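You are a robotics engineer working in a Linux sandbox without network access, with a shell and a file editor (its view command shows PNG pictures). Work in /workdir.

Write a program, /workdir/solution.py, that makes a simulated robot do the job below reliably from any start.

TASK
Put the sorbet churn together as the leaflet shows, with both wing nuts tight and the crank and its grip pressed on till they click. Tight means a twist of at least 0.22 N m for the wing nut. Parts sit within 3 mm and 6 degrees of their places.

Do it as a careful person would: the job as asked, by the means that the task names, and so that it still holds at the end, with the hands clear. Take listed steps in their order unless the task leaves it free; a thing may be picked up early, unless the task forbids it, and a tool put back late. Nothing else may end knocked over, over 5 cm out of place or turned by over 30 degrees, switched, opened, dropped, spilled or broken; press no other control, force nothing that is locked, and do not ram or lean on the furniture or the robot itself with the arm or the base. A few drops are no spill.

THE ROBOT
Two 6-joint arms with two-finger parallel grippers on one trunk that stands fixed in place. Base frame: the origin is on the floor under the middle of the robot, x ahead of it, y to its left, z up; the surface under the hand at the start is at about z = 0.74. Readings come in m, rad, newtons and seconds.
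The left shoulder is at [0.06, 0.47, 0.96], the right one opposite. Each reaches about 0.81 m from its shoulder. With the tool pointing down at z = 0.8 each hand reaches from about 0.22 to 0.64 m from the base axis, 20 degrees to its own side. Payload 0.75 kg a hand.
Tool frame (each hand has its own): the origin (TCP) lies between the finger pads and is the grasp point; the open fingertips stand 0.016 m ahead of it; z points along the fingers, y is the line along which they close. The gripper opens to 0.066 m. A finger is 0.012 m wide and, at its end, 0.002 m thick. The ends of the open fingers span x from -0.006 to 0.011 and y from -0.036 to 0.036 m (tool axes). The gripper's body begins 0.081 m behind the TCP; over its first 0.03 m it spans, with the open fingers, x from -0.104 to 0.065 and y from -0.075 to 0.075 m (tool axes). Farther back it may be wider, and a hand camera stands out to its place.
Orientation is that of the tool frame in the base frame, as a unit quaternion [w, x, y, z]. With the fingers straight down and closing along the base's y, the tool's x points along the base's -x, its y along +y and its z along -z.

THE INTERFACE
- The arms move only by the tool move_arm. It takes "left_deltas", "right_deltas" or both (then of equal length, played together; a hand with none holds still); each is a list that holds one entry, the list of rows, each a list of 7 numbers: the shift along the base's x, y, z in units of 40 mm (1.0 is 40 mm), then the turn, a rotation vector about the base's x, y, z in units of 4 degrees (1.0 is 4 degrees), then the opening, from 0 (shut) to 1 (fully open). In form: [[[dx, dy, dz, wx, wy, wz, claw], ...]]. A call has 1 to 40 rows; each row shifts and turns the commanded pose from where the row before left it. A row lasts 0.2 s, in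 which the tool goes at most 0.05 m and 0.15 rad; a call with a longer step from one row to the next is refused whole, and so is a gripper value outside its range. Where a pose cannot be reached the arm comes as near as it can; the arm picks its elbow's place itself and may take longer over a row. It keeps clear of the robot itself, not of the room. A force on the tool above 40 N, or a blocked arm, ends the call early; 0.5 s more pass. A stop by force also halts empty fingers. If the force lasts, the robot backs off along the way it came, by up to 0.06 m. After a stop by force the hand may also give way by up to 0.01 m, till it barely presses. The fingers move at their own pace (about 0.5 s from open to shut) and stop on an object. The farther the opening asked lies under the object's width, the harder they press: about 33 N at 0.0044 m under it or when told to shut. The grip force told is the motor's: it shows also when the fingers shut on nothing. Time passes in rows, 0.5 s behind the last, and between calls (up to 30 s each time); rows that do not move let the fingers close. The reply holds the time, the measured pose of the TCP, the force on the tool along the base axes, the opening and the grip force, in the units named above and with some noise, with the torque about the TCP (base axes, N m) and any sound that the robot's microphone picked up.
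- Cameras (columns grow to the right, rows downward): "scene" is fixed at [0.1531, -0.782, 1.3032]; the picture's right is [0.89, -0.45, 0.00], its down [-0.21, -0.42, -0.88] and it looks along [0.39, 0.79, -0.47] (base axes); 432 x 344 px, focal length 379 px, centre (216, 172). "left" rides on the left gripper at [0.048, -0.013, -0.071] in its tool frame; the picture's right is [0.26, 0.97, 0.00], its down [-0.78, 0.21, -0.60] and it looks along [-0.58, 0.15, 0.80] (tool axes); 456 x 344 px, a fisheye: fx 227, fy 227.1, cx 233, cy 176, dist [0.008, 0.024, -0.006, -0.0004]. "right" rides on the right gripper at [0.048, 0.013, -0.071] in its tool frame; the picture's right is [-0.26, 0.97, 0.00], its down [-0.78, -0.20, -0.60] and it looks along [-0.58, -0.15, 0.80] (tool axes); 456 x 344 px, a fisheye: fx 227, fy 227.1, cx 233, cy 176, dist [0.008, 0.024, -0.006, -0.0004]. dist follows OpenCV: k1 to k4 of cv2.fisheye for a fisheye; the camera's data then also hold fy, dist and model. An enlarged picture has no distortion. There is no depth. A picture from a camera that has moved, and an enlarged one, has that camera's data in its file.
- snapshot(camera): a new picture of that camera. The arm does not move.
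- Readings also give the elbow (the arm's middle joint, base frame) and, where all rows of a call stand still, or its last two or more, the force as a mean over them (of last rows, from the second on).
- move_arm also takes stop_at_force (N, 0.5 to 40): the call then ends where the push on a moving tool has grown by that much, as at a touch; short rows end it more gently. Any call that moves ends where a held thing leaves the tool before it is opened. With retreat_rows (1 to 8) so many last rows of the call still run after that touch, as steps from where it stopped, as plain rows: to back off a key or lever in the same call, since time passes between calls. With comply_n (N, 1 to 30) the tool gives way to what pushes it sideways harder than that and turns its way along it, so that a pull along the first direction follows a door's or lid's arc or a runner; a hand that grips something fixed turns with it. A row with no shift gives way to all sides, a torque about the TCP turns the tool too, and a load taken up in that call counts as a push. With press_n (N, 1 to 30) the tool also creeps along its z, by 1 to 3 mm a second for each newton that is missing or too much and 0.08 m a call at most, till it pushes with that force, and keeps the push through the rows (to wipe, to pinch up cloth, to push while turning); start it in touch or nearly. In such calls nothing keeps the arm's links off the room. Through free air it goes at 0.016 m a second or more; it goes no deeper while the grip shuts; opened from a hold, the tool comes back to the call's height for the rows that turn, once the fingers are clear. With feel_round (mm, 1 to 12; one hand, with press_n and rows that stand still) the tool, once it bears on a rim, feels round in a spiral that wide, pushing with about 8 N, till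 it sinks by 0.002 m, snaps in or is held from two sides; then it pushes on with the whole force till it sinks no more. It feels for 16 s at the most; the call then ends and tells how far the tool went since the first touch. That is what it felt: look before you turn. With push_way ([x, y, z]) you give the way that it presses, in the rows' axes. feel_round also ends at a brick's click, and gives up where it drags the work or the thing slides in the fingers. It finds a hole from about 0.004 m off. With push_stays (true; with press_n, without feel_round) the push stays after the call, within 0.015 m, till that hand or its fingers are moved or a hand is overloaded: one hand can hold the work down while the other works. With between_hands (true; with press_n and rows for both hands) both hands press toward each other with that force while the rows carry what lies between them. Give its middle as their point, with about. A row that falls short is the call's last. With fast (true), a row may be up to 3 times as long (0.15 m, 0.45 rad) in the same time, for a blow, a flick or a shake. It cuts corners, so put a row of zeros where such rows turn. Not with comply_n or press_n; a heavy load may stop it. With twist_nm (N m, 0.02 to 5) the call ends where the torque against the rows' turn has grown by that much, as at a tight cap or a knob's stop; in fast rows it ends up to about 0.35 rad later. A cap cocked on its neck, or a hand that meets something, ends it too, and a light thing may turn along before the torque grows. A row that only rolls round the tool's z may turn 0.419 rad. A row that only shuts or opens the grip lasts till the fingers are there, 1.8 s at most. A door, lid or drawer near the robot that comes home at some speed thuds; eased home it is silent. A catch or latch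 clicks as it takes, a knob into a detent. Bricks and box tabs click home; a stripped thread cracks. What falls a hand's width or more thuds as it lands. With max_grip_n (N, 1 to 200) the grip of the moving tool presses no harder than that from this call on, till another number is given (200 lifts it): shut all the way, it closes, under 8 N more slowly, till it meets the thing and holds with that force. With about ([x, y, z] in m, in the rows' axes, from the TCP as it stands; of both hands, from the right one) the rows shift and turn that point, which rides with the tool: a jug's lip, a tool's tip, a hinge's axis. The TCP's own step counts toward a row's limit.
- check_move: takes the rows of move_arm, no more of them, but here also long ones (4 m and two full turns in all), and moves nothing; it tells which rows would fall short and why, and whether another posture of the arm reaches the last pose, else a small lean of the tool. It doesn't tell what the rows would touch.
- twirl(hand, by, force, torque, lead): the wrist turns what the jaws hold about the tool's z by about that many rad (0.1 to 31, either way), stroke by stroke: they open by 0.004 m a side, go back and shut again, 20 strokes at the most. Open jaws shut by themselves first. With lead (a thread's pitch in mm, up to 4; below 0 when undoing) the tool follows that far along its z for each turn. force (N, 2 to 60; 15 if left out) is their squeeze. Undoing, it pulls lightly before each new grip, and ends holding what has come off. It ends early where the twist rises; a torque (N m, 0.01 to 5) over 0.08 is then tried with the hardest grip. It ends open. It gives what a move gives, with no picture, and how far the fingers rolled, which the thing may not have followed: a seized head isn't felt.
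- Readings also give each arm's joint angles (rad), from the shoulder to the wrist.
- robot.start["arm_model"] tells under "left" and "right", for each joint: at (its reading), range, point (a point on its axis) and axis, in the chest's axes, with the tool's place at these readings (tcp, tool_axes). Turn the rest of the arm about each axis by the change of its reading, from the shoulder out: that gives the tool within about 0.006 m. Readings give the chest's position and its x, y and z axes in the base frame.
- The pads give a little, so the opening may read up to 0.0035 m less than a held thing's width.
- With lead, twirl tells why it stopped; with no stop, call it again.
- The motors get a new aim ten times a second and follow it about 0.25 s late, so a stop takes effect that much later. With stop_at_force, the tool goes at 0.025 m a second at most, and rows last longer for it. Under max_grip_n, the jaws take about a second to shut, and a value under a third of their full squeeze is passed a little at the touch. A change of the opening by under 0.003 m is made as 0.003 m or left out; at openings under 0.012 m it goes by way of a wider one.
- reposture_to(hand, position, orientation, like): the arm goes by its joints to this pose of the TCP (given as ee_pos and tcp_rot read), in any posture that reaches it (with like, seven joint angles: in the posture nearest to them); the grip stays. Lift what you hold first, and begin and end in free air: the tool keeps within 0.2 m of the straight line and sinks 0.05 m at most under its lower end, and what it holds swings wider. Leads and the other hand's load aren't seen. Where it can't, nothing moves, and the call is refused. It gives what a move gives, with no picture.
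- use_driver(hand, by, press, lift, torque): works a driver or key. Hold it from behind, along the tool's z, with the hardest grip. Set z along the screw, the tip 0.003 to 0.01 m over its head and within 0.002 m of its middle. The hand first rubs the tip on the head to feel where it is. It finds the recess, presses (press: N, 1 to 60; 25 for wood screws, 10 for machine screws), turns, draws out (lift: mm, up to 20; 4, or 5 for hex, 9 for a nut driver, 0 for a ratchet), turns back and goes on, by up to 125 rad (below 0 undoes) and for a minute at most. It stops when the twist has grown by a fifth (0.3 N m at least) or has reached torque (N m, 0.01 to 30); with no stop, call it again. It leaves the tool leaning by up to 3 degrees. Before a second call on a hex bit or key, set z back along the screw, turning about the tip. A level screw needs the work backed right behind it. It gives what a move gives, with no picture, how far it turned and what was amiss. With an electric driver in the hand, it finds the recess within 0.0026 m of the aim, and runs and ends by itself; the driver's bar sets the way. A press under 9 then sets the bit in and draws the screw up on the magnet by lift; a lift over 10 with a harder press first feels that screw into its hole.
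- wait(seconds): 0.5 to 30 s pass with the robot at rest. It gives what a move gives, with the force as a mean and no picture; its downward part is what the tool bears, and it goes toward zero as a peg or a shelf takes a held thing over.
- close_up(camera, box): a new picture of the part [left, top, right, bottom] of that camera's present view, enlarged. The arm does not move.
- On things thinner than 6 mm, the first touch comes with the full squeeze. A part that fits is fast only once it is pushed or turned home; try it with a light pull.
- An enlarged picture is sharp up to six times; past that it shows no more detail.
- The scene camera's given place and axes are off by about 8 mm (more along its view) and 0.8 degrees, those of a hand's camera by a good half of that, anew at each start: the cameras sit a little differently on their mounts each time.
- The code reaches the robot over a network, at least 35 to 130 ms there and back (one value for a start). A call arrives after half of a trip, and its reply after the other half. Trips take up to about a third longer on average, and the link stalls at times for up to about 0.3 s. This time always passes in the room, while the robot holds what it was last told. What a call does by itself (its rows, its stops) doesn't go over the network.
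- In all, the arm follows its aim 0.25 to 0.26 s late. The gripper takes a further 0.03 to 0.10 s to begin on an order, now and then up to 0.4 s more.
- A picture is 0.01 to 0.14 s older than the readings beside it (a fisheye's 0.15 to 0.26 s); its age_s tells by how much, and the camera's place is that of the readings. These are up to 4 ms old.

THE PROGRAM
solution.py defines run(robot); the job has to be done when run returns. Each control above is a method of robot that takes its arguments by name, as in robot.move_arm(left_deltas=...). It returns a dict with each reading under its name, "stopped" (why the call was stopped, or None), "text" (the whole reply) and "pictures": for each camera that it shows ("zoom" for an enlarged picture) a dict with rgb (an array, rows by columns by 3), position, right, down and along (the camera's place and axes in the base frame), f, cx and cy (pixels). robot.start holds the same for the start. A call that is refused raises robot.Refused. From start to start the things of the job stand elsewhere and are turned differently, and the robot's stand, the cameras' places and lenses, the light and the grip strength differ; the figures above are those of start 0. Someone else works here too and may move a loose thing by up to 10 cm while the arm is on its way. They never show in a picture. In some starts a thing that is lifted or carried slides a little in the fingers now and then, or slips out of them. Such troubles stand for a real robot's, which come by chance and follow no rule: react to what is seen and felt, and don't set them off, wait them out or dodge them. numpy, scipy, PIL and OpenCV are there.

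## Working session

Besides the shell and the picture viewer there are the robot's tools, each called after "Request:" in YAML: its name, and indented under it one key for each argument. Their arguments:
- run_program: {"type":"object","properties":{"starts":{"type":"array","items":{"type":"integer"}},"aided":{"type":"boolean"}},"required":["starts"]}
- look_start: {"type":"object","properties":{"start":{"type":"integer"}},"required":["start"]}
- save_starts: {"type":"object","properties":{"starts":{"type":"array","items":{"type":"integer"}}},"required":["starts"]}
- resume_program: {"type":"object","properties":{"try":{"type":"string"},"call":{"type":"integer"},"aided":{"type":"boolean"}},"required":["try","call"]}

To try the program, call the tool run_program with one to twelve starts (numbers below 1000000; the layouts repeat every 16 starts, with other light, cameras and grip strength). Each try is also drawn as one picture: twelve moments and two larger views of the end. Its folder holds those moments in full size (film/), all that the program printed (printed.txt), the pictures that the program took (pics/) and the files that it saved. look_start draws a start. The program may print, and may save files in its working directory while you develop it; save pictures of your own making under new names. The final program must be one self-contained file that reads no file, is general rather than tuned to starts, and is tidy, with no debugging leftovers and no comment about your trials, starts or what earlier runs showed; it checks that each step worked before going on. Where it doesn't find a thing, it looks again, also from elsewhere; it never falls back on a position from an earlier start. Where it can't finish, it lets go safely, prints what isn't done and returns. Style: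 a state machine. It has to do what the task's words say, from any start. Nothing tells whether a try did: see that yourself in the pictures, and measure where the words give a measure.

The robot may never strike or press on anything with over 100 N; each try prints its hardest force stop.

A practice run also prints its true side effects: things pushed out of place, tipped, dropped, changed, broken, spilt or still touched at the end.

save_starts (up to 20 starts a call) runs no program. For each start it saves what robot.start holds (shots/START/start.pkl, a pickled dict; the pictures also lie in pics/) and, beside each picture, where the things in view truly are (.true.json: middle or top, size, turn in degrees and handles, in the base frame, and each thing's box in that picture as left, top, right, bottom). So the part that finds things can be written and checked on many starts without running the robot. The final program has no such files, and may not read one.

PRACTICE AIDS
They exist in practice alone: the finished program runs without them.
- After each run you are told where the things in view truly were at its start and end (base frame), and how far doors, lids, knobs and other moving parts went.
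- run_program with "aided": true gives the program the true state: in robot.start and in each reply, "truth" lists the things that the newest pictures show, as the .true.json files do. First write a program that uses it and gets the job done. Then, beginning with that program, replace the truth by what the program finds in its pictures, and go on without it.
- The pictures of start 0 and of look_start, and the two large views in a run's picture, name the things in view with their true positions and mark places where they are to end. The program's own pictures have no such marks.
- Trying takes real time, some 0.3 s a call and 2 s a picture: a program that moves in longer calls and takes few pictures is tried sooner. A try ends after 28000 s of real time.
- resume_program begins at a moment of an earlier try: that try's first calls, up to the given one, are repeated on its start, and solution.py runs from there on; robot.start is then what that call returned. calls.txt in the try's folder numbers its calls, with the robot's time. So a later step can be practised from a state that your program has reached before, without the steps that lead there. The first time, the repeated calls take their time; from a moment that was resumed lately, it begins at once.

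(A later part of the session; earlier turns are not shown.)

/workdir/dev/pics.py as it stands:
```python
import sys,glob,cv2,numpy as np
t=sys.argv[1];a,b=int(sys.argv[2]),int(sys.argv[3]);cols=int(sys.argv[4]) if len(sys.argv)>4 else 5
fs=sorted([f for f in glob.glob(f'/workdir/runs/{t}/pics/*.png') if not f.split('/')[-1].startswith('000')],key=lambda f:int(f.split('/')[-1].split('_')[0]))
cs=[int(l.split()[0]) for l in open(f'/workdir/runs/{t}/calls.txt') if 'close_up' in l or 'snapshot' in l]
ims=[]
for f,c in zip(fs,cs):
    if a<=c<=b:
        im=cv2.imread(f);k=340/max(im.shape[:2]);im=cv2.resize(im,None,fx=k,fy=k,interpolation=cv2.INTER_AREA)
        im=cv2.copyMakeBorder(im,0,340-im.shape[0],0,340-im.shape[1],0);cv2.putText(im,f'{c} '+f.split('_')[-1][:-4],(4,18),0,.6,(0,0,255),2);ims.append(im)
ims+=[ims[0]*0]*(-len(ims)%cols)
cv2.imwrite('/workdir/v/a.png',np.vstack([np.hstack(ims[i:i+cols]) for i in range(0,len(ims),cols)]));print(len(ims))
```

View /workdir/v/a.png

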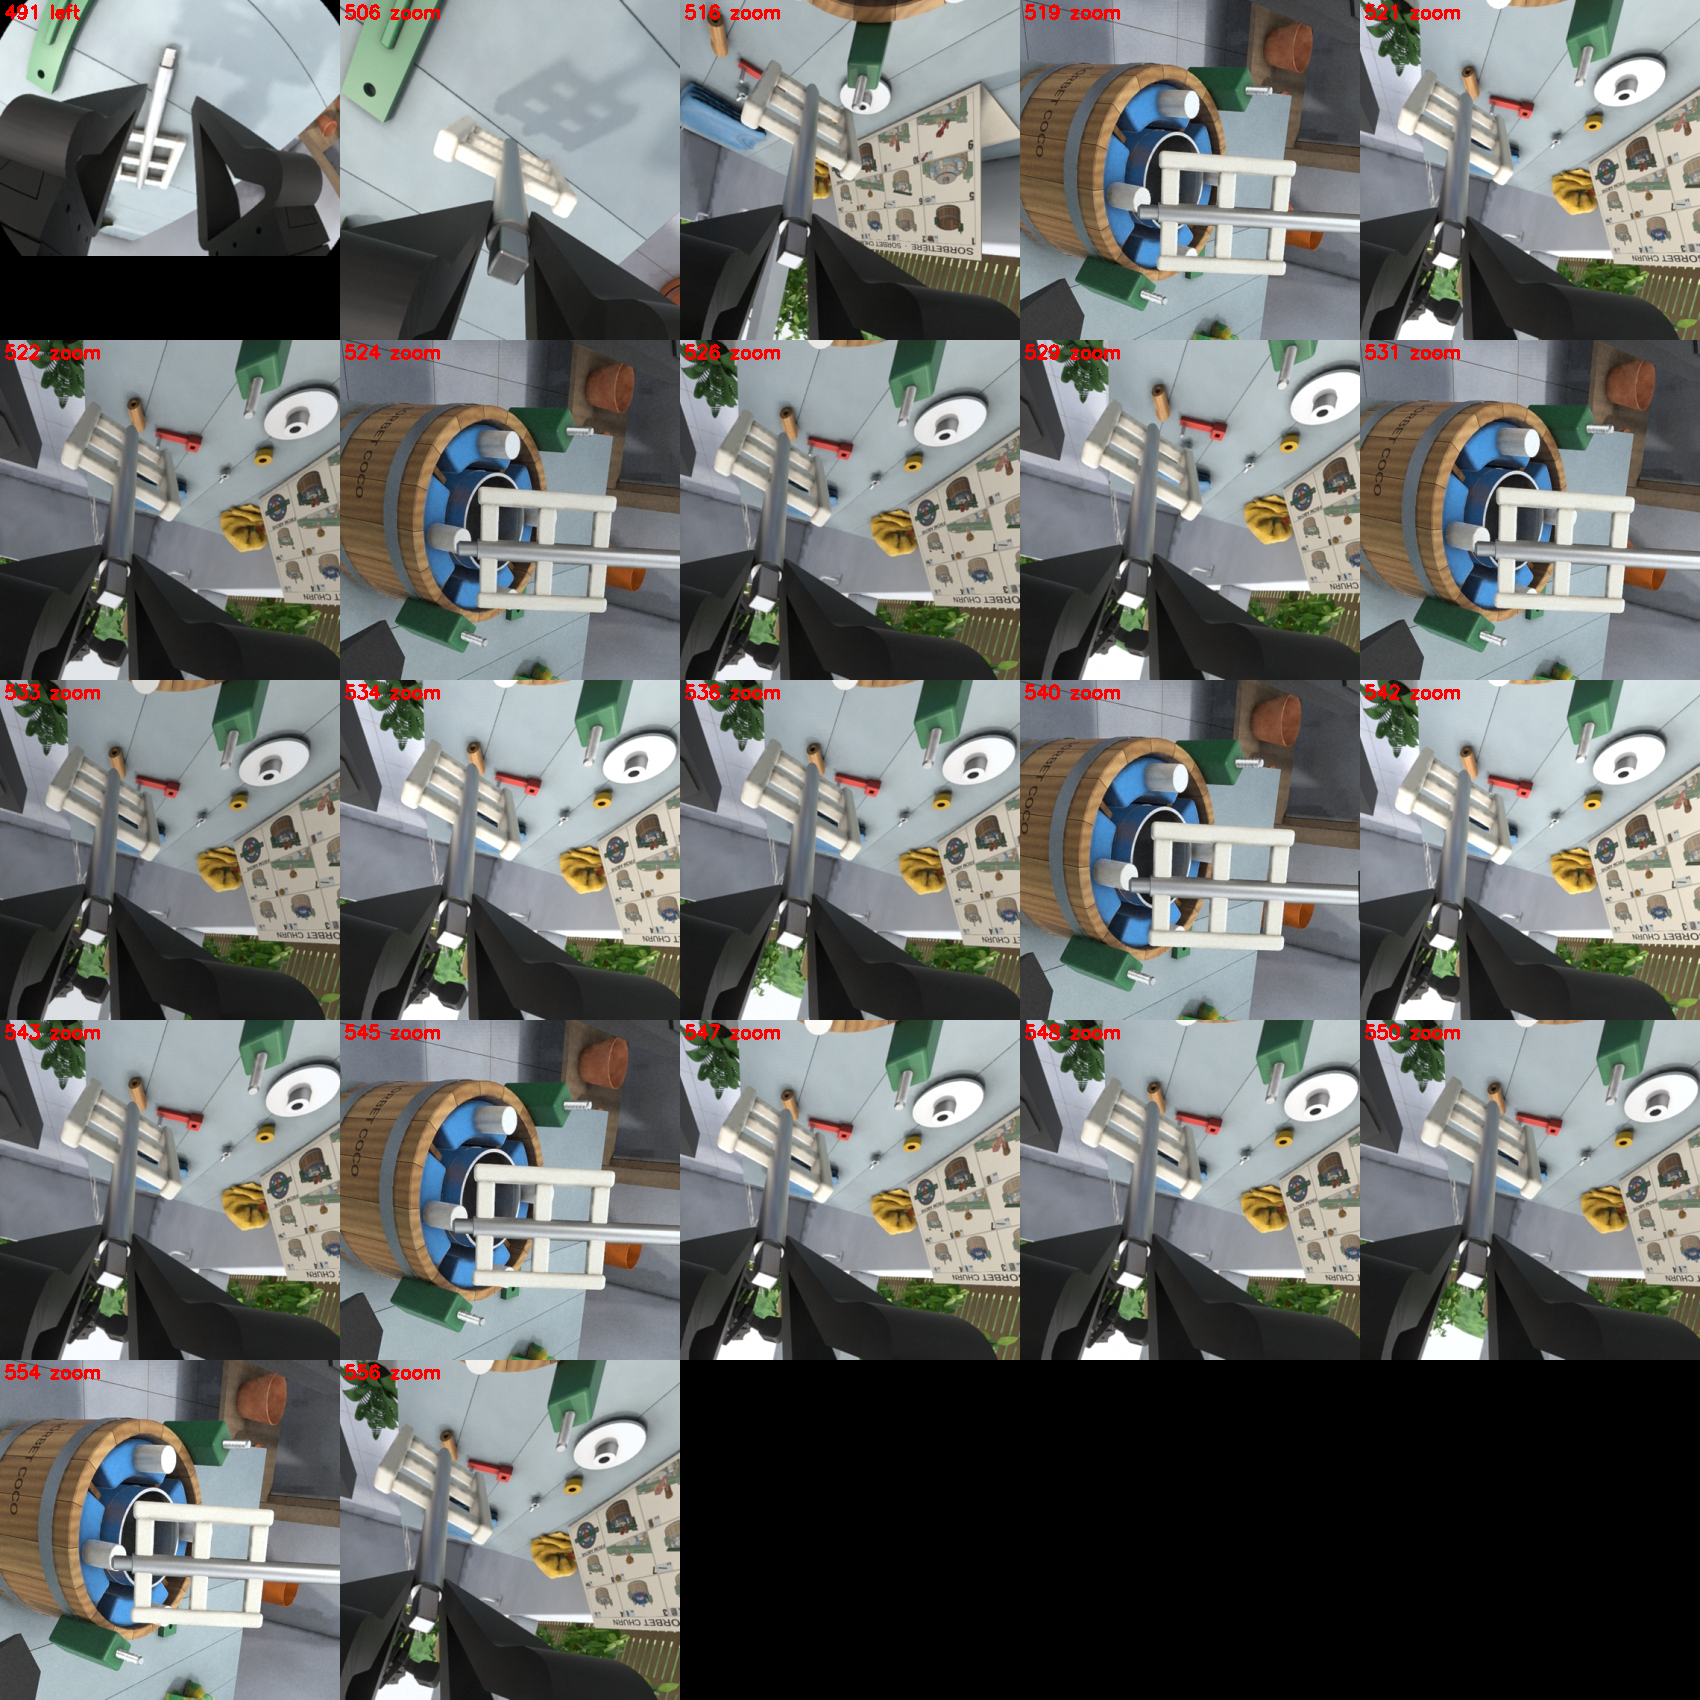

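```bash
cd /workdir && grep "close_up\|snapshot" runs/053_start108/calls.txt | tail -44 | tr '\n' ';'; python3 dev/pics.py 053_start108 1340 1385 5; cat src/e_plan.py
```

```text
1257 1704.8 s close_up;1264 1711.8 s close_up;1267 1717.2 s close_up;1277 1727.1 s close_up;1280 1733.8 s snapshot;1281 1734.2 s close_up;1284 1737.0 s snapshot;1285 1737.5 s close_up;1299 1753.5 s close_up;1300 1754.2 s close_up;1304 1767.8 s close_up;1316 1787.3 s snapshot;1317 1792.6 s snapshot;1319 1798.2 s close_up;1321 1800.1 s close_up;1324 1814.3 s close_up;1338 1837.0 s snapshot;1341 1839.4 s snapshot;1344 1842.4 s snapshot;1347 1845.9 s close_up;1350 1848.6 s snapshot;1353 1851.7 s snapshot;1356 1855.0 s snapshot;1359 1859.1 s close_up;1362 1862.0 s snapshot;1365 1865.2 s snapshot;1368 1868.2 s snapshot;1371 1871.3 s close_up;1374 1874.8 s snapshot;1377 1877.1 s snapshot;1380 1879.6 s snapshot;1383 1883.2 s close_up;1386 1886.5 s snapshot;1389 1889.0 s snapshot;1392 1891.5 s snapshot;1395 1894.5 s close_up;1398 1897.2 s snapshot;1401 1899.4 s snapshot;1404 1901.8 s snapshot;1407 1904.7 s close_up;1410 1907.7 s snapshot;1413 1910.1 s snapshot;1416 1912.3 s snapshot;1419 1915.7 s close_up;15


# ---------------------------------------------------------------------------------------------------- planning

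HOVER, OPENING, REGRASP = .055, 16 * MM, 2.5


def lattice(xs, ys, zs, step):
    """Points on the faces of a box (mm)."""
    axes = [np.linspace(a, b, int((b - a) / step) + 2) for a, b in (xs, ys, zs)]
    points = np.array(list(itertools.product(*axes)))
    return points[((points == points.min(0)) | (points == points.max(0))).any(1)] * MM


def thinned(points, step):
    return points[np.unique(np.floor(points / step), axis=0, return_index=True)[1]]


def spread_out(points, count, first=0):
    """The numbers of some points that lie far from each other."""
    chosen = [first]
    while len(chosen) < min(count, len(points)):
        chosen.append(int(norm(points[:, None] - points[chosen]).min(1).argmax()))
    return chosen


FINGER_POINTS = np.r_[thinned(FINGER.points, .012), [(x * MM, y * MM, .016) for x in both(5.5) for y in (1, 3)]]
BODY_POINTS = np.concatenate([lattice(both(22), both(75), (-105, -78), 22), lattice((38, 65), both(24), (-90, -64), 25),
                              lattice((-104, -40), both(28), (-150, -84), 30), lattice(both(40), both(36), (-235, -120), 38)])
FOREARM_POINTS = lattice(both(30), both(30), (60, 280), 60)


def hand_points(gap):
    side = FINGER_POINTS + (0, gap / 2, 0)
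    return np.concatenate([side, side * (1, -1, 1), BODY_POINTS])


class Part:
    """A part and where it is. It is fast once it is screwed or clicked on, and fitted once its step is done."""

    def __init__(self, name, pose=None):
        self.name, self.kind, self.shape = name, KINDS[name], SHAPES[name]
        self.fast, self.fitted, self.failed, self.tries, self.shifts = False, False, [], 0, 0
        self.put(pose)

    def put(self, pose):
        self.pose = pose
        if pose is not None:
            self.skin = np.r_[self.shape.from_above(pose, 3 * MM)[0], move(pose, self.shape.points)]

    @property
    def middle(self):
        return move(self.pose, self.shape.middle)

    @property
    def has_fallen(self):
        """Whether it is a pack that lies on its side. That is hung from its cap and stood up before anything else."""
        return self.name == 'pack' and self.pose[2, 2] < .5

    @property
    def hangs(self):
        """Whether it is left to swing upright in the fingers when it is lifted."""
        return self.kind.swings or self.has_fallen


class Room:
    """What a hand has to keep clear of: what stands on the table, the robot and, if it is shared, the other arm."""
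    STEP, LOW, CELLS = 4 * MM, np.array([-.2, -1.]), (320, 500)
    MARGINS = ((1, 2 * MM), (2, 8 * MM), (4, 22 * MM))
    PLACES = LOW + STEP * (np.moveaxis(np.indices(CELLS), 0, -1) + .5)

    def __init__(self, arms, ground, skins=(), shared=False):
        self.arms, self.heights, self.shared = arms, ground.copy(), shared
        for skin in skins:
            np.maximum.at(self.heights.reshape(-1), self.cell(skin), skin[:, 2])
        self.grown = np.array([cv2.dilate(self.heights, cv2.getStructuringElement(cv2.MORPH_ELLIPSE, (2 * n + 1,) * 2))
                               + over for n, over in self.MARGINS]).reshape(len(self.MARGINS), -1)

    @classmethod
    def cell(cls, points):
        i, j = (np.clip(((points[..., k] - cls.LOW[k]) / cls.STEP).astype(int), 0, cls.CELLS[k] - 1) for k in range(2))
        return i * cls.CELLS[1] + j

    def over(self, points, margin):
        return points[..., 2] - self.grown[margin, self.cell(points)]

    def spare(self, hand, q):
        """How much room the robot's own check, which goes by the readings, leaves the hand."""
        return from_body(hand, q - self.arms[hand].calibration.errors[:6])

    def clear(self, hand, q, points, margin):
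        """Whether the arm, with points that ride on its tool, is clear at each of the joint angles."""
        upper, fore, tool = links(hand, q)
        margin = np.broadcast_to(margin, len(q))[:, None]
        clear = np.ones(len(q), bool)
        for some in (points[::7], points):
            for k in np.array_split(np.flatnonzero(clear), len(q) // 1000 + 1):
                clear[k] = self.over(move(tool[k], some), margin[k]).min(1) > -2 * MM
        k = np.flatnonzero(clear)
        arm, own = move(fore[k], FOREARM_POINTS), move(tool[k], points[::5])
        clear[k] = (self.over(arm, 2).min(1) > 0) & (self.spare(hand, q[k]) > (7 + 4 * margin[k, 0]) * MM)
        for height in (.1, .17, .24):
            clear[k] &= norm(own - move(upper[k], (0, 0, height))[:, None]).min(1) > .065
        for other in self.arms.values():
            for centre, radius in self.balls(other) if self.shared and other.hand != hand else ():
                clear[k] &= norm(np.concatenate([own, arm[:, ::3]], 1) - centre).min(1) > radius + .025
        return clear

    @staticmethod
    def balls(arm):
        _, fore, tool = links(arm.hand, arm.q)
        return [(move(link, np.array(point) * MM), radius * MM) for link, point, radius in (
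            (tool, (0, 0, -25), 55), (tool, (0, 0, -95), 85), (tool, (-70, 0, -115), 55), (tool, (0, 0, -190), 65),
            (fore, (0, 0, 220), 55), (fore, (0, 0, 140), 55), (fore, (0, 0, 60), 55), (fore, (0, 0, 0), 65))]

    def cost(self, hand, tools, gap, rise, spare=.03):
        """How awkward each tool pose is to come to from behind and from `rise` over it; infinite if it is not."""
        q, high, behind = (inverse(hand, poses) for poses in (tools, raised(tools, rise), backed(tools, min(rise, HOVER))))
        k = np.flatnonzero(within(np.array([q, high, behind]), spare).all(0)
                           & (np.maximum(abs(q - high), abs(q - behind)).max(1) < 1.2))
        k = k[self.clear(hand, q[k], hand_points(gap), 0)]
        k = k[self.clear(hand, behind[k], hand_points(gap), 1)]
        cost = np.full(len(q), np.inf)
        q, least = q[k], np.min([q[k], high[k], behind[k]], 0)
        stretch = np.maximum(1.08 - least[:, 2], 0)
        cost[k] = ((slant(-tools[k, :3, 2]) / .6) ** 2 + 20 * stretch ** 2 + 40 * np.maximum(stretch - .2, 0) ** 2
                   + 8 * np.maximum(.6 - least[:, 4], 0) ** 2 + 20 * np.maximum(q[:, 1] - 1.1, 0)
                   + 120 * np.maximum(.022 - self.spare(hand, q), 0)
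                   + .1 * q[:, 3] ** 2 + .03 * q[:, 5] ** 2 + 2. * ~self.clear(hand, q, hand_points(gap + 8 * MM), 0))
        return cost

    def route(self, hand, start, goal, points, rng):
        """Joint angles from start to goal that keep clear, by way of raised postures if need be; or None."""
        ends = forward(hand, np.array([start, goal]))

        def leg(a, b):
            return np.linspace(a, b, int(abs(b - a).max() / .025) + 2)

        def free(a, b):
            q = leg(a, b)
            corners = move(forward(hand, q), points[::40])
            away = np.min([norm(corners - move(end, points[::40])).max(1) for end in ends], 0)
            q, away = q[away > .012], away[away > .012]
            return not len(q) or self.clear(hand, q, points, np.digitize(away, (.035, .08))).all()

        def vias(q):
            lifts = np.outer(np.arange(0, 1, .12), (0, -1, .2, 0, .6, 0))
            ups = inverse(hand, raised(forward(hand, q), np.arange(.04, .25, .04)))
            loose = np.abs(rng.normal(0, .6, (25, 1))) * lifts[5] + rng.normal(0, .2, (25, 6))
            tried = np.clip(np.r_[q + lifts, ups[within(ups)], q + loose], np.minimum(Q_LOW, q), np.maximum(Q_HIGH, q))
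            return [via for via in tried if free(q, via)]

        if free(start, goal):
            return leg(start, goal)
        ways = sorted(((start, a, b, goal) for a, b in itertools.product(vias(start), vias(goal))),
                      key=lambda way: norm(np.diff(way, axis=0) * (1, 1, .8, .4, .5, .2)).sum())
        for way in ways[:400]:
            if free(way[1], way[2]):
                return np.concatenate([leg(a, b) for a, b in zip(way, way[1:])])
        return None

    def vantages(self, arm, target, distance, direction, cone, rng, count=4000):
        """Joint angles from which the camera sees the target over its fingers, and how far each strays from the wish."""
        towards = unit(direction + cone * rng.normal(0, .6, (count, 3)))
        length = distance * np.exp(rng.normal(0, .15, count))
        sight = turn('x', .07 * SIDE[arm.hand]) @ turn('y', -.3)
        tools = (frame(p=target + towards * length[:, None]) @ turn('z', heading(towards)) @ turn('y', slant(towards)) @ DOWN
                 @ turn('z', rng.uniform(-np.pi, np.pi, count)) @ inv(sight) @ shift(*-arm.calibration.mount[:3, 3]))
        q = inverse(arm.hand, tools)
        ray = target + towards[:, None] * np.arange(.03, distance * .7, .008)[:, None]
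        k = np.flatnonzero(within(q, .1) & (abs(q[:, 3]) < 1.5) & (q[:, 4] > .3))
        k = k[self.clear(arm.hand, q[k], hand_points(OPEN), 2)]
        if len(k) < 10 and cone < 1:
            return self.vantages(arm, target, 1.1 * distance, direction, 1.5 * cone, rng)
        if not len(k):
            raise Trouble(f'the {arm.hand} camera has no place to look from')
        blocked = (ray[k, :, 2] < self.heights.flat[self.cell(ray[k])]).any(1)
        return q[k], (norm(towards[k] - unit(direction)) / cone) ** 2 + (np.log(length[k] / distance) / .25) ** 2 + 6 * blocked


Move = collections.namedtuple('Move', 'cost part hand grasp width pose is_goal')


def grasp_costs(room, kind, poses, rise, wanted=True):
    """For each pose of a part, each hand and each grasp: the least cost over the part's like turns, and that turn."""
    costs = np.full((len(poses), len(HANDS), len(kind.grasps), len(kind.alike)), np.inf)
    wanted = np.broadcast_to(wanted, costs.shape[1:3])
    for (h, hand), width in itertools.product(enumerate(HANDS), np.unique(kind.widths)):
        g = np.flatnonzero(wanted[h] & (kind.widths == width))
        for k in np.array_split(np.arange(len(poses)), len(poses) * len(g) * len(kind.alike) // 20000 + 1):
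            tools = poses[k, None, None] @ kind.alike @ kind.grasps[g, None]
            level = (abs(tools[..., 2, 1]) < .25) & (tools[..., 2, 2] < -.3)
            cost = np.full(level.shape, np.inf)
            cost[level] = room.cost(hand, tools[level], width + OPENING, rise)
            costs[k[:, None], h, g] = cost + 2 * REGRASP * kind.poor[g, None]
    return costs.min(-1), costs.argmin(-1)


def cheapest_move(part, lift, goals, rise, stops, rooms, must_stop):
    """The first of the moves that bring a part to one of its goals, by way of stops on the table if need be.

    The rooms are those round the part, the stops and the goals.
    """
    kind, (room, stop_room, goal_room) = part.kind, rooms
    take, take_turn = (a[0] for a in grasp_costs(room, kind, part.pose[None], lift))
    for hand, tool in part.failed:
        near = norm(offset(tool, part.pose @ kind.alike[take_turn] @ kind.grasps) * (30, 30, 30, 2, 2, 2)) < 1
        take[HANDS.index(hand)] += 2 * near[HANDS.index(hand)]
    if part.has_fallen:
        h, g = np.unravel_index(take.argmin(), take.shape)
        return Move(take.min() + REGRASP, part, HANDS[h], kind.grasps[g], kind.widths[g], part.pose, False)
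    ends, turns = grasp_costs(goal_room, kind, goals, rise, kind.fitting)
    if kind.swings:
        ends[:] = ends.min(-1, keepdims=True)
    direct, poses, first = ends.min(0), goals, ends + (np.inf if must_stop else 0)
    if (take + first).min() > 1.5 * REGRASP and np.isfinite(take).any() and not kind.swings:
        places, waste = stops()
        for wanted in (np.isfinite(take) | np.isfinite(direct), True):
            via, via_turns = grasp_costs(stop_room, kind, places, HOVER, wanted)
            onward = direct
            for _ in range(3):
                stopping = via + (REGRASP + waste + (via + onward).min((1, 2)))[:, None, None]
                onward = np.minimum(direct, stopping.min(0, initial=np.inf))
            if (take + stopping).min(initial=np.inf) < 4 * REGRASP:
                break
        poses, first, turns = np.r_[goals, places], np.r_[first, stopping], np.r_[turns, via_turns]
    total = take + first
    p, h, g = np.unravel_index(total.argmin(), total.shape)
    start_turn = kind.alike[take_turn[h, g]]
    return Move(total.min(), part, HANDS[h], start_turn @ kind.grasps[g], kind.widths[g],
                poses[p] @ kind.alike[turns[p, h, g]] @ inv(start_turn), p < len(goals))
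```

View /workdir/runs/053_start108/film.png

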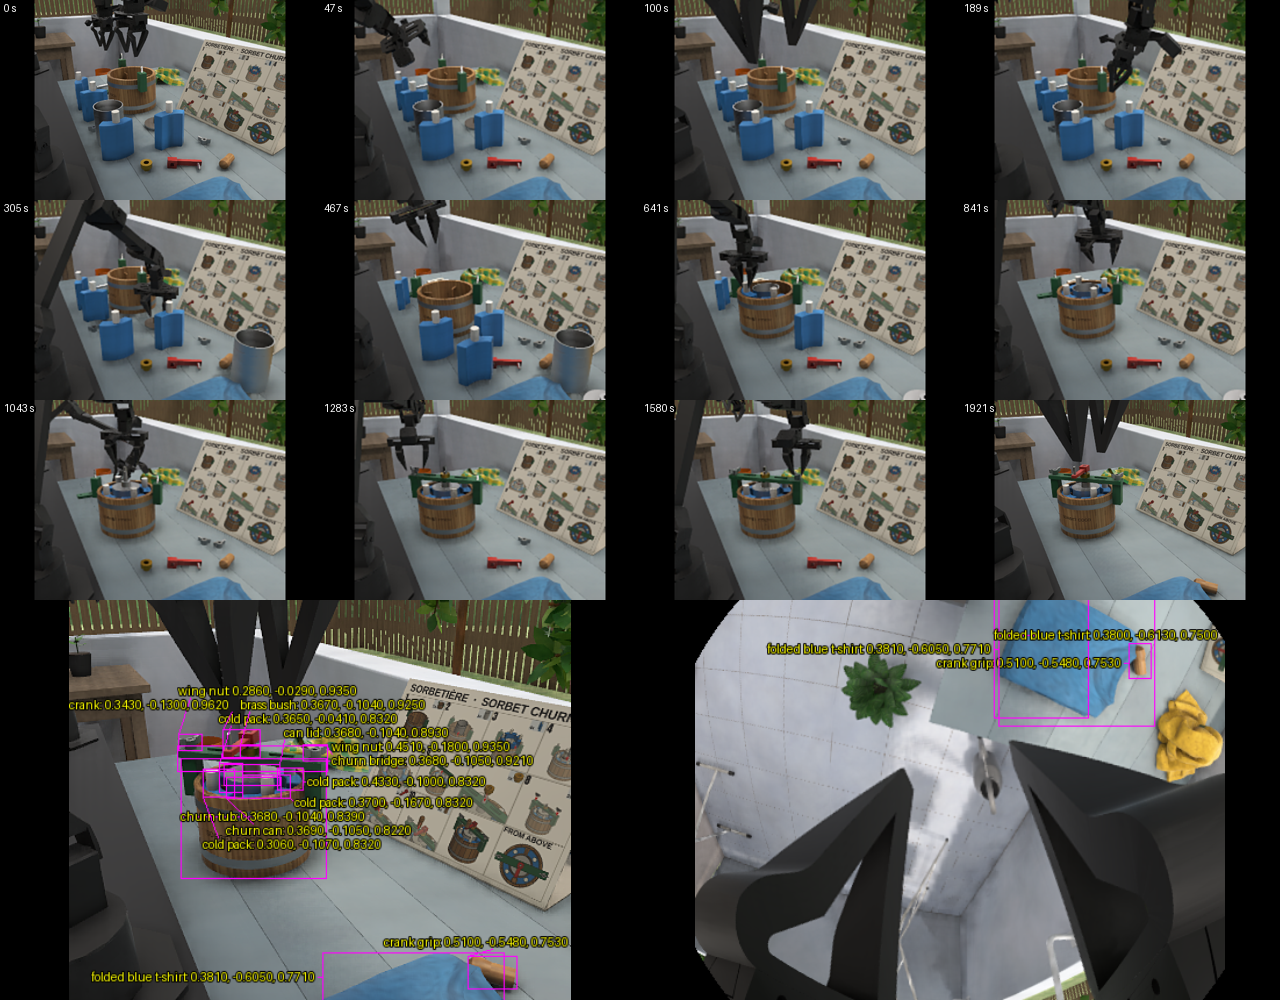

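```bash
cd /workdir && cat src/f_bench.py; grep -n "class Kind" -A75 src/b_shapes.py | tail -130; grep -n "^KINDS" -A45 src/b_shapes.py
```

```text
# ------------------------------------------------------------------------------------------------------- bench

ON_TABLE = (8, 8, .7, .2, .2, 10)
LEAST_QUALITY = {'tub': .3, 'can': .36, 'pack': .28, 'dasher': .32, 'lid': .38, 'bridge': .38, 'bush': .36, 'nut': .38,
                 'crank': .3, 'grip': .32}
POSTS = np.array(list(itertools.product((-120, -111, -102, 102, 111, 120), range(-12, 13, 4), [166]))) * MM
WHOLE_TABLE = (.1, -.72), (.92, .62)
OVERVIEW = {'right': ((.3, -.05), (.3, -.25), (.3, -.47), (.5, -.45), (.68, -.52), (.68, -.33), (.5, -.25), (.64, -.15)),
            'left': ((.33, .12), (.55, .2), (.55, .42), (.33, .38))}


class Lost(Trouble):
    """A part has to be looked for."""

    def __init__(self, part, why='is not where it was'):
        super().__init__(f'the {part.name} {why}')
        self.part = part


class Bench:
    """The arms, the table and the parts on it, with the skills of moving about and finding things."""

    def __init__(self, robot):
        self.rng = np.random.default_rng(0)
        self.arms = {hand: Arm(robot, hand) for hand in HANDS}
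        self.parts = [Part(name) for name in ('tub', 'pack', 'pack', 'pack', 'pack', 'can', 'lid', 'bridge', 'dasher',
                                              'crank', 'grip', 'bush', 'nut', 'nut')]
        self.tub = self.parts[0]
        self.bare, self.front, self.surveyed = None, .18, False
        self.ground = self.with_robot(TABLE + np.where(Room.PLACES[..., 0] > .6, .27, .21))

    @staticmethod
    def with_robot(heights):
        places = Room.PLACES
        heights = np.where(places[..., 0] < PLATE[0] - .01, np.maximum(heights, PLATE[1] - .01), heights)
        heights = np.where((places[..., 0] < .1) & (abs(places[..., 1]) < .25), 1.6, heights)
        for shoulder in SHOULDER.values():
            heights = np.where(norm(places - shoulder[:2]) < .09, shoulder[2] + .03, heights)
        return np.float32(heights)

    def named(self, name):
        return [part for part in self.parts if part.name == name]

    def standing(self, *but):
        """The parts whose place is known and that are in no hand."""
        held = [arm.load.part for arm in self.arms.values() if arm.load]
        return [part for part in self.parts if part.pose is not None and part not in (*but, *held)]

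    def inside(self, part):
        """Whether a part stands in or on the tub."""
        return norm((part.pose - self.tub.pose)[:2, 3]) < .135 and part.skin[:, 2].min() > TABLE + .012

    def others(self, *but):
        """The (shape, pose) of all that may hide something."""
        return [(part.shape, part.pose) for part in self.standing(*but)] + [
            (arm.load.part.shape, arm.tool @ arm.load.pose) for arm in self.arms.values()
            if arm.load and arm.load.part not in but]

    def built(self, *but):
        """The tub and the parts that are fitted in it, and their shape as a whole."""
        parts, back = [part for part in self.standing(*but) if part.fitted or part is self.tub], inv(self.tub.pose)
        return parts, Shape([(colour, *(piece.moved(back @ part.pose) for piece in pieces))
                             for part in parts for colour, *pieces in part.shape.solids], 1.5 * MM)

    def room(self, *but, shared=False):
        return Room(self.arms, self.ground, [part.skin for part in self.standing(*but)], shared)

    # ---- moving

    def travel(self, arm, q, may_ask=True):
        """Goes to joint angles by a clear way. If there is none, the other arm makes room, and then this one rises."""
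        points = hand_points(arm.gap)
        if arm.load:
            points = np.r_[points, move(arm.load.pose, thinned(arm.load.part.shape.points, .01))]
        for attempt in range(1 - may_ask, 4):
            path = self.room(shared=True).route(arm.hand, arm.q, q, points, self.rng)
            if path is not None:
                arm.follow(path, .15 if arm.load else .19)
                return arm.is_free()
            if attempt == 0:
                self.park(self.other(arm))
            elif attempt < 3:
                arm.rise(.04)
        raise Trouble(f'the {arm.hand} arm has no clear way')

    def park(self, arm):
        """Takes an arm up and out of the other's way."""
        q = inverse(arm.hand, shift(.2, -.68 * SIDE[arm.hand], 1.14) @ turn('z', -SIDE[arm.hand]) @ DOWN)
        if abs(arm.q - q)[:3].max() > .1:
            self.travel(arm, q, False)

    def other(self, arm):
        return self.arms[HANDS[1 - HANDS.index(arm.hand)]]

    def use(self, hand, point=None):
        """An arm, with the other out of its way: parked, unless it is far from the point where this one works."""
        other = self.other(self.arms[hand])
        if point is None or norm((other.tool[:3, 3] - point)[:2]) < .3 or SIDE[hand] * (point[1] - other.tool[1, 3]) > 0:
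            self.park(other)
        return self.arms[hand]

    def nearest(self, point):
        return self.use('left' if point[1] > .06 else 'right')

    def aim(self, arm, target, distance, direction=None, cone=.35):
        """Brings a camera to look at the target, by default from as nearly over it as the arm likes."""
        inward = (SHOULDER[arm.hand] - target) * (1, 1, 0)
        direction = UP + unit(inward) * max(norm(inward) - .5, 0) / .3 if direction is None else direction
        q, stray = self.room(shared=True).vantages(arm, target, distance, direction, cone, self.rng)
        self.travel(arm, q[(stray + .5 * norm((q - arm.q) * (1, 1, 1, 1, 1, .7))).argmin()])

    # ---- calibrating and finding

    def calibrate(self):
        """Finds the tub, and learns each arm's errors from views of it."""
        sightings, pictures = {arm.calibration: [] for arm in self.arms.values()}, []
        for part in self.parts:
            part.put(None)
        for calibration in sightings:
            calibration.set(np.zeros(12))
        for hand in HANDS:
            arm = self.use(hand)
            inward = np.array([-.45, -.4 * SIDE[hand], 1])
            for y in (0, -.15, .15, -.3, .3):
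                if self.tub.pose is None:
                    self.aim(arm, np.array([.52, y, TABLE + .1]), .42, inward)
                    self.sight_tub(arm, sightings)
            if self.tub.pose is None:
                raise Trouble('the tub is not to be seen')
            q, stray = self.room(shared=True).vantages(arm, self.tub.middle, .32, inward, .8, self.rng)
            q = q[stray < max(1.5, np.quantile(stray, .3))]
            q = q[spread_out(q * (1, 1, 1, 1, 1, .6), 7, norm(q - arm.q).argmin())]
            for posture in sorted(q, key=lambda posture: posture[5] * np.sign(-arm.q[5] + 1e-9)):
                self.travel(arm, posture)
                self.sight_tub(arm, sightings)
            if len(sightings[arm.calibration]) < 4:
                raise Trouble(f'the {hand} arm could not be calibrated')
            pictures += [(arm, picture) for picture in self.overview(arm)]
        for arm, picture in pictures:
            arm.repose(picture, *picture.taken).slack = doubt(picture.pose, (.7, .7, .7, .1, .1, .1))
        return [picture for _, picture in pictures]

    def spot_tub(self, shape, picture, spread):
        """The tub's rough pose in a picture, or None. Much of it looks alike at any turn, but not its green posts."""
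        def best(guesses):
            fits = [Fit(shape, guess, doubt(guess, spread), [picture], coarse=6 * MM, fine=MM) for guess in guesses]
            return max(fits, key=lambda fit: fit.quality + .15 * green(fit.pose)).pose

        def green(poses):
            return picture.has('green', move(poses, POSTS)).mean(-1)

        known = [] if self.tub.pose is None else [flat(self.tub.pose)]
        low, high = known[0][:2, 3] + np.array([[-.22], [.22]]) if known else ((.25, -.4), (.85, .4))
        found = Chart([picture], low, high).find(shape, np.eye(4), np.arange(0, np.pi, 7.5 * DEG), 1)
        guesses = known + [frame(p=k * (picture.eye - pose[:3, 3])) @ pose for _, pose in found for k in (0, -.1, .1)]
        if not guesses:
            return None
        poses = best(guesses) @ turn('z', np.arange(0, np.pi, 9 * DEG))
        pose = best(poses[np.argsort(-green(poses))[:5]])
        poses = best(pose @ turn('z', np.array((0, -9, 9)) * DEG)) @ self.tub.kind.alike
        return max(poses, key=lambda pose: sum(pose[:3, 0] @ old[:3, 0] for old in known)) if green(poses[0]) > .3 else None

    def sight_tub(self, arm, sightings):
        tub, picture, wide = self.tub, arm.look(), (10, 10, 10, 3, 3, 5)
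        pose = self.spot_tub(tub.shape, picture, wide)
        if pose is None or tub.pose is not None and pose[:3, 0] @ tub.pose[:3, 0] < .9:
            return
        fit = Fit(tub.shape, pose, doubt(pose, wide), [picture, arm.look(move(pose, tub.shape.points))], coarse=1.5 * MM)
        if fit.quality > LEAST_QUALITY['tub'] + .08:
            axes = np.kron(np.eye(2), picture.pose[:3, :3])
            spread = axes.T @ (fit.covariance + doubt(fit.pose, (.5, .5, .5, .1, .1, .1), picture.pose)) @ axes
            sightings[arm.calibration].append(
                (arm.read, inv(picture.pose) @ fit.pose, np.linalg.cholesky(np.linalg.inv(spread)).T))
            tub.put(calibrate(sightings, flat(fit.pose if tub.pose is None else tub.pose)))

    def overview(self, arm):
        pictures = []
        for place in OVERVIEW[arm.hand]:
            self.aim(arm, np.array([*place, TABLE]), .36)
            pictures.append(arm.look())
        return pictures

    def survey(self, pictures):
        """Maps the table, finds all parts on it, and takes whatever else stands there for an obstacle."""
        chart = Chart(pictures, *WHOLE_TABLE)
        cells = ((Room.PLACES - chart.low) / chart.STEP)[..., ::-1]
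        bare = cv2.remap(np.uint8(chart.bare()), np.float32(cells), None, cv2.INTER_NEAREST)
        bare = cv2.morphologyEx(bare, cv2.MORPH_OPEN, np.ones((3, 3)))
        x, y = np.moveaxis(Room.PLACES, -1, 0)
        self.bare = bare > 0
        self.hunt(chart, usual=True)
        self.search()
        footprints = np.concatenate([part.skin for part in self.standing()])
        self.front = chart.front(footprints[:, 0].min())
        self.bare &= x > self.front
        i, j = np.unravel_index(Room.cell(footprints), Room.CELLS)
        among = cv2.fillConvexPoly(np.zeros(Room.CELLS, np.uint8), cv2.convexHull(np.int32(np.c_[j, i])), 1) > 0
        unknown = np.uint8(~self.bare & ~among & (x > self.front) & (y < footprints[:, 1].max() + .1))
        for operation, size in ((cv2.MORPH_OPEN, 3), (cv2.MORPH_CLOSE, 11), (cv2.MORPH_OPEN, 10)):
            unknown = cv2.morphologyEx(unknown, operation, np.ones((size, size))) * ~among
        depth = cv2.distanceTransform(unknown, cv2.DIST_L2, 3) * Room.STEP
        self.bare = (self.bare | among) & (y < footprints[:, 1].max() + .02)
        self.ground = self.with_robot(TABLE - 2 * MM + unknown * np.minimum(.02 + 1.6 * depth, .27))
        self.surveyed = True

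    def missing(self):
        return [part for part in self.parts if part.pose is None]

    def search(self, near=None):
        """Looks for the missing parts: round a place first, then over the whole table, each time from elsewhere."""
        for whole in (False, False, True, True)[2 * (near is None):]:
            if not self.missing():
                return
            if whole:
                pictures = [picture for hand in HANDS for picture in self.overview(self.use(hand))]
            else:
                arm, pictures = self.nearest(near), []
                for _ in range(3):
                    self.aim(arm, near + (*self.rng.uniform(-.08, .08, 2), 0), .34)
                    pictures.append(arm.look())
            chart = Chart(pictures, *(WHOLE_TABLE if whole else (near[:2] - .26, near[:2] + .26)))
            for usual in (True, False):
                self.hunt(chart, usual)
        if self.missing():
            raise Trouble(f'the {self.missing()[0].name} is not to be found')

    def hunt(self, chart, usual):
        """Looks in a chart for the missing parts, resting in their usual ways or in others."""
        cells = Room.cell(chart.places())
        from_table = cv2.distanceTransform(np.uint8(~self.bare), cv2.DIST_L2, 3).flat[cells] * Room.STEP
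        for kind in dict.fromkeys(part.kind for part in self.missing()):
            wanted = [part for part in self.missing() if part.kind is kind]
            rests = kind.usual if usual else kind.rests[len(kind.usual):]
            taken = Room(self.arms, 0 * self.ground, [part.skin for part in self.standing()]).grown[0][cells] > TABLE
            allowed = ~taken & (from_table < kind.shape.radius) & (chart.places()[..., 0] > self.front - .01)
            found = sorted((candidate for rest in rests
                            for candidate in chart.find(kind.shape, rest, kind.yaws(rest), len(wanted) + 3, allowed)),
                           key=lambda candidate: -candidate[0])
            tried = []
            for place in (move(pose, kind.shape.middle) for _, pose in found):
                if wanted and len(tried) < len(wanted) + 4 and all(norm(place - other) > .025 for other in tried):
                    tried.append(place)
                    fit = self.confirm(kind, place, chart.pictures)
                    known = [part.middle for part in self.standing() if part.kind is kind]
                    if fit and all(norm(move(fit.pose, kind.shape.middle) - other) > .018 for other in known):
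                        wanted.pop().put(fit.pose)

    def confirm(self, kind, place, pictures, may_move=True):
        """The fit of a part near a place, if it is there: a small part is looked at from close by.

        One that is found well beside that place is sought once more round where it seems to be.
        """
        size = kind.shape.radius
        if size < .058:
            arm = self.nearest(place)
            self.aim(arm, place, .27)
            pictures = [arm.look(place + lattice(*[both(size / MM)] * 2, both(10), 30))]
        else:
            pictures = sorted((p for p in pictures if p.shows(place[None])[0]), key=lambda p: slant(p.eye - place))[:4]
        chart, fits = Chart(pictures, place[:2] - size - .05, place[:2] + size + .05), []
        away = norm(chart.places() - place[:2])
        for k, rest in enumerate(kind.rests):
            weight, reach = (1, .03) if k < len(kind.usual) else (.8, max(.03, .6 * size))
            for _, pose in chart.find(kind.shape, rest, kind.yaws(rest), 1, away < reach):
                spot = frame(p=(pose @ inv(rest))[:3, 3])
                for guess in (pose, spot @ turn('z', np.pi) @ inv(spot) @ pose)[:1 + (abs(rest[2, 2]) < .9)]:
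                    fit = Fit(kind.shape, guess, doubt(guess, ON_TABLE), pictures, self.others())
                    fits.append((weight * fit.quality, fit))
        quality, fit = max(fits, key=lambda pair: pair[0], default=(0, None))
        if quality < LEAST_QUALITY[kind.name]:
            return None
        middle = move(fit.pose, kind.shape.middle)
        return self.confirm(kind, middle, pictures, False) if may_move and norm((middle - place)[:2]) > .032 else fit
240:class Kind:
241-    """What parts of one sort share: shape, turns about z that leave it alike, ways to rest and grasps.
242-
243-    Rough grasps serve only to move it over the table, and poor ones only where no other will do. A part that swings
244-    is left to hang upright in the fingers.
245-    """
246-
247-    def __init__(self, name, symmetry, usual, other, grasps, rough=(), poor=(), swings=False):
248-        self.name, self.shape, self.swings = name, SHAPES[name], swings
249-        self.alike = turn('z', np.arange(symmetry) * 2 * np.pi / symmetry)
250-        self.rests = [lying(self.shape, down) for down in usual + other]
251-        self.usual = self.rests[:len(usual)]
252-        self.grasps, self.widths = (np.array(column) for column in zip(*grasps, *rough, *poor))
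253-        self.fitting = np.arange(len(self.grasps)) < len(grasps)
254-        self.poor = np.arange(len(self.grasps)) >= len(grasps) + len(rough)
255-
256-    def yaws(self, rest):
257-        """The turns on the table under which a resting part looks different."""
258-        period = 360 / len(self.alike) if abs(rest[2, 2]) > .99 else 360
259-        return np.arange(0, period, min(15, .3 / self.shape.radius) if period > 15 else 15) * DEG
260-
261-
262-FOOT, HEAD, LEANS = (0, 0, -1), (0, 0, 1), range(-35, 56, 5)
263-KINDS = {kind.name: kind for kind in (
264-    Kind('tub', 2, [FOOT], [], [(turn('z', a * DEG) @ grasp, width) for a in (-55, -40, -25, -11, 11, 25, 40, 55)
265-                                for grasp, width in pinches((0, 91, 130), 11, (0, 180), range(-30, 51, 10), 8)]),
266-    Kind('can', 24, [FOOT], [(1, 0, 0), HEAD], pinches((0, 43.6, 116), 3, (0, 180), LEANS)),
267-    Kind('pack', 1, [FOOT], [(1, 0, 0), (-1, 0, 0)], pinches((0, 0, 138), 20.5, range(0, 360, 15), range(-40, 51, 10), 11),
268-         [g for lean in range(75, 116, 5) for g in pinches((0, 0, max(134, 79 + .55 * lean)), 20.5, (0, 180), both(lean), 13)]),
269-    Kind('dasher', 2, [(0, 1, 0)], [], pinches((0, 0, NECK / MM), 13, (90,), range(-130, 131, 5), 13.5), swings=True),
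270-    Kind('lid', 24, [FOOT], [HEAD], pinches((0, 0, 22), 30, (0,), LEANS, 9)),
271-    Kind('bridge', 2, [FOOT], [HEAD, (0, 1, 0)],
272-         [g for x in (0, -12, -26, 26) for g in pinches((x, 0, 7), 36, (0,), LEANS[:-2], 12)]),
273-    Kind('bush', 24, [FOOT], [HEAD, (1, 0, -.5)], pinches((0, 0, 17), 32, (0,), LEANS, 12)),
274-    Kind('nut', 2, [FOOT], [(.4, 1, -.1), HEAD], pinches((0, 0, 11), 20, (0,), (0,), 10),
275-         pinches((0, 0, 10), 20, (0, -20, 20), LEANS, 10) + pinches((0, 0, 15), 41, (90,), LEANS, 10),
276-         pinches((0, 0, 10), 20, (-40, 40), LEANS[-4:], 10) + pinches((17.5, 0, 15), 5.4, (0, 180), LEANS[-4:], 13)),
277-    Kind('crank', 1, [FOOT, (.07, 1, 0), (.07, -1, 0)], [HEAD], pinches((0, 0, 8), 26, (0, 180), LEANS, 11),
278-         pinches((PIN / MM, 0, 25), 8, (90, 270), range(-135, 136, 5), 10)
279-         + [(shift(z=8.2 * MM) @ turn('x', a * np.pi / 2) @ turn('z', b) @ grasp, width) for a in both(1) for b in (0, np.pi)
280-            for grasp, width in pinches((0, 0, 0), 16.5, (0,), LEANS, 9)]),
281-    Kind('grip', 8, [(1, 0, -.05)], [FOOT], pinches((0, 0, 24), 22.5, (0,), range(-90, 91, 5), 9),
282-         [(shift(z=27.5 * MM) @ turn('x', np.pi / 2) @ turn('z', a) @ grasp, width) for a in (0, np.pi)
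283-          for grasp, width in pinches((0, 0, 0), 55, (0,), range(-20, 25, 5), 11)],
284-         [(shift(z=20 * MM) @ turn('x', np.pi / 2) @ grasp, width)
285-          for grasp, width in pinches((0, 0, 0), 23.5, (70, 110, 250, 290), LEANS[-7:], 9)]))}
263:KINDS = {kind.name: kind for kind in (
264-    Kind('tub', 2, [FOOT], [], [(turn('z', a * DEG) @ grasp, width) for a in (-55, -40, -25, -11, 11, 25, 40, 55)
265-                                for grasp, width in pinches((0, 91, 130), 11, (0, 180), range(-30, 51, 10), 8)]),
266-    Kind('can', 24, [FOOT], [(1, 0, 0), HEAD], pinches((0, 43.6, 116), 3, (0, 180), LEANS)),
267-    Kind('pack', 1, [FOOT], [(1, 0, 0), (-1, 0, 0)], pinches((0, 0, 138), 20.5, range(0, 360, 15), range(-40, 51, 10), 11),
268-         [g for lean in range(75, 116, 5) for g in pinches((0, 0, max(134, 79 + .55 * lean)), 20.5, (0, 180), both(lean), 13)]),
269-    Kind('dasher', 2, [(0, 1, 0)], [], pinches((0, 0, NECK / MM), 13, (90,), range(-130, 131, 5), 13.5), swings=True),
270-    Kind('lid', 24, [FOOT], [HEAD], pinches((0, 0, 22), 30, (0,), LEANS, 9)),
271-    Kind('bridge', 2, [FOOT], [HEAD, (0, 1, 0)],
272-         [g for x in (0, -12, -26, 26) for g in pinches((x, 0, 7), 36, (0,), LEANS[:-2], 12)]),
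273-    Kind('bush', 24, [FOOT], [HEAD, (1, 0, -.5)], pinches((0, 0, 17), 32, (0,), LEANS, 12)),
274-    Kind('nut', 2, [FOOT], [(.4, 1, -.1), HEAD], pinches((0, 0, 11), 20, (0,), (0,), 10),
275-         pinches((0, 0, 10), 20, (0, -20, 20), LEANS, 10) + pinches((0, 0, 15), 41, (90,), LEANS, 10),
276-         pinches((0, 0, 10), 20, (-40, 40), LEANS[-4:], 10) + pinches((17.5, 0, 15), 5.4, (0, 180), LEANS[-4:], 13)),
277-    Kind('crank', 1, [FOOT, (.07, 1, 0), (.07, -1, 0)], [HEAD], pinches((0, 0, 8), 26, (0, 180), LEANS, 11),
278-         pinches((PIN / MM, 0, 25), 8, (90, 270), range(-135, 136, 5), 10)
279-         + [(shift(z=8.2 * MM) @ turn('x', a * np.pi / 2) @ turn('z', b) @ grasp, width) for a in both(1) for b in (0, np.pi)
280-            for grasp, width in pinches((0, 0, 0), 16.5, (0,), LEANS, 9)]),
281-    Kind('grip', 8, [(1, 0, -.05)], [FOOT], pinches((0, 0, 24), 22.5, (0,), range(-90, 91, 5), 9),
282-         [(shift(z=27.5 * MM) @ turn('x', np.pi / 2) @ turn('z', a) @ grasp, width) for a in (0, np.pi)
283-          for grasp, width in pinches((0, 0, 0), 55, (0,), range(-20, 25, 5), 11)],
284-         [(shift(z=20 * MM) @ turn('x', np.pi / 2) @ grasp, width)
285-          for grasp, width in pinches((0, 0, 0), 23.5, (70, 110, 250, 290), LEANS[-7:], 9)]))}
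```

```bash
cd /workdir && python3 dev/pics.py 053_start108 1304 1372 5; sed -n '1318,1340p' runs/053_start108/calls.txt | cut -c1-150 | tr '\n' ';'
```

```text
20
1318 1798.0 s move_arm;1319 1798.2 s close_up;1320 1800.0 s wait;1321 1800.1 s close_up;1322 1813.1 s move_arm;1323 1814.2 s wait;1324 1814.3 s close_up;1325 1816.0 s move_arm;1326 1816.9 s move_arm;1327 1817.7 s move_arm;1328 1818.5 s move_arm;1329 1819.3 s move_arm;1330 1820.1 s move_arm;1331 1821.1 s move_arm;1332 1823.3 s move_arm;1333 1824.3 s move_arm;1334 1826.2 s move_arm;1335 1830.6 s move_arm;1336 1835.8 s move_arm;1337 1836.9 s wait;1338 1837.0 s snapshot;1339 1838.2 s move_arm;1340 1839.3 s wait;
```

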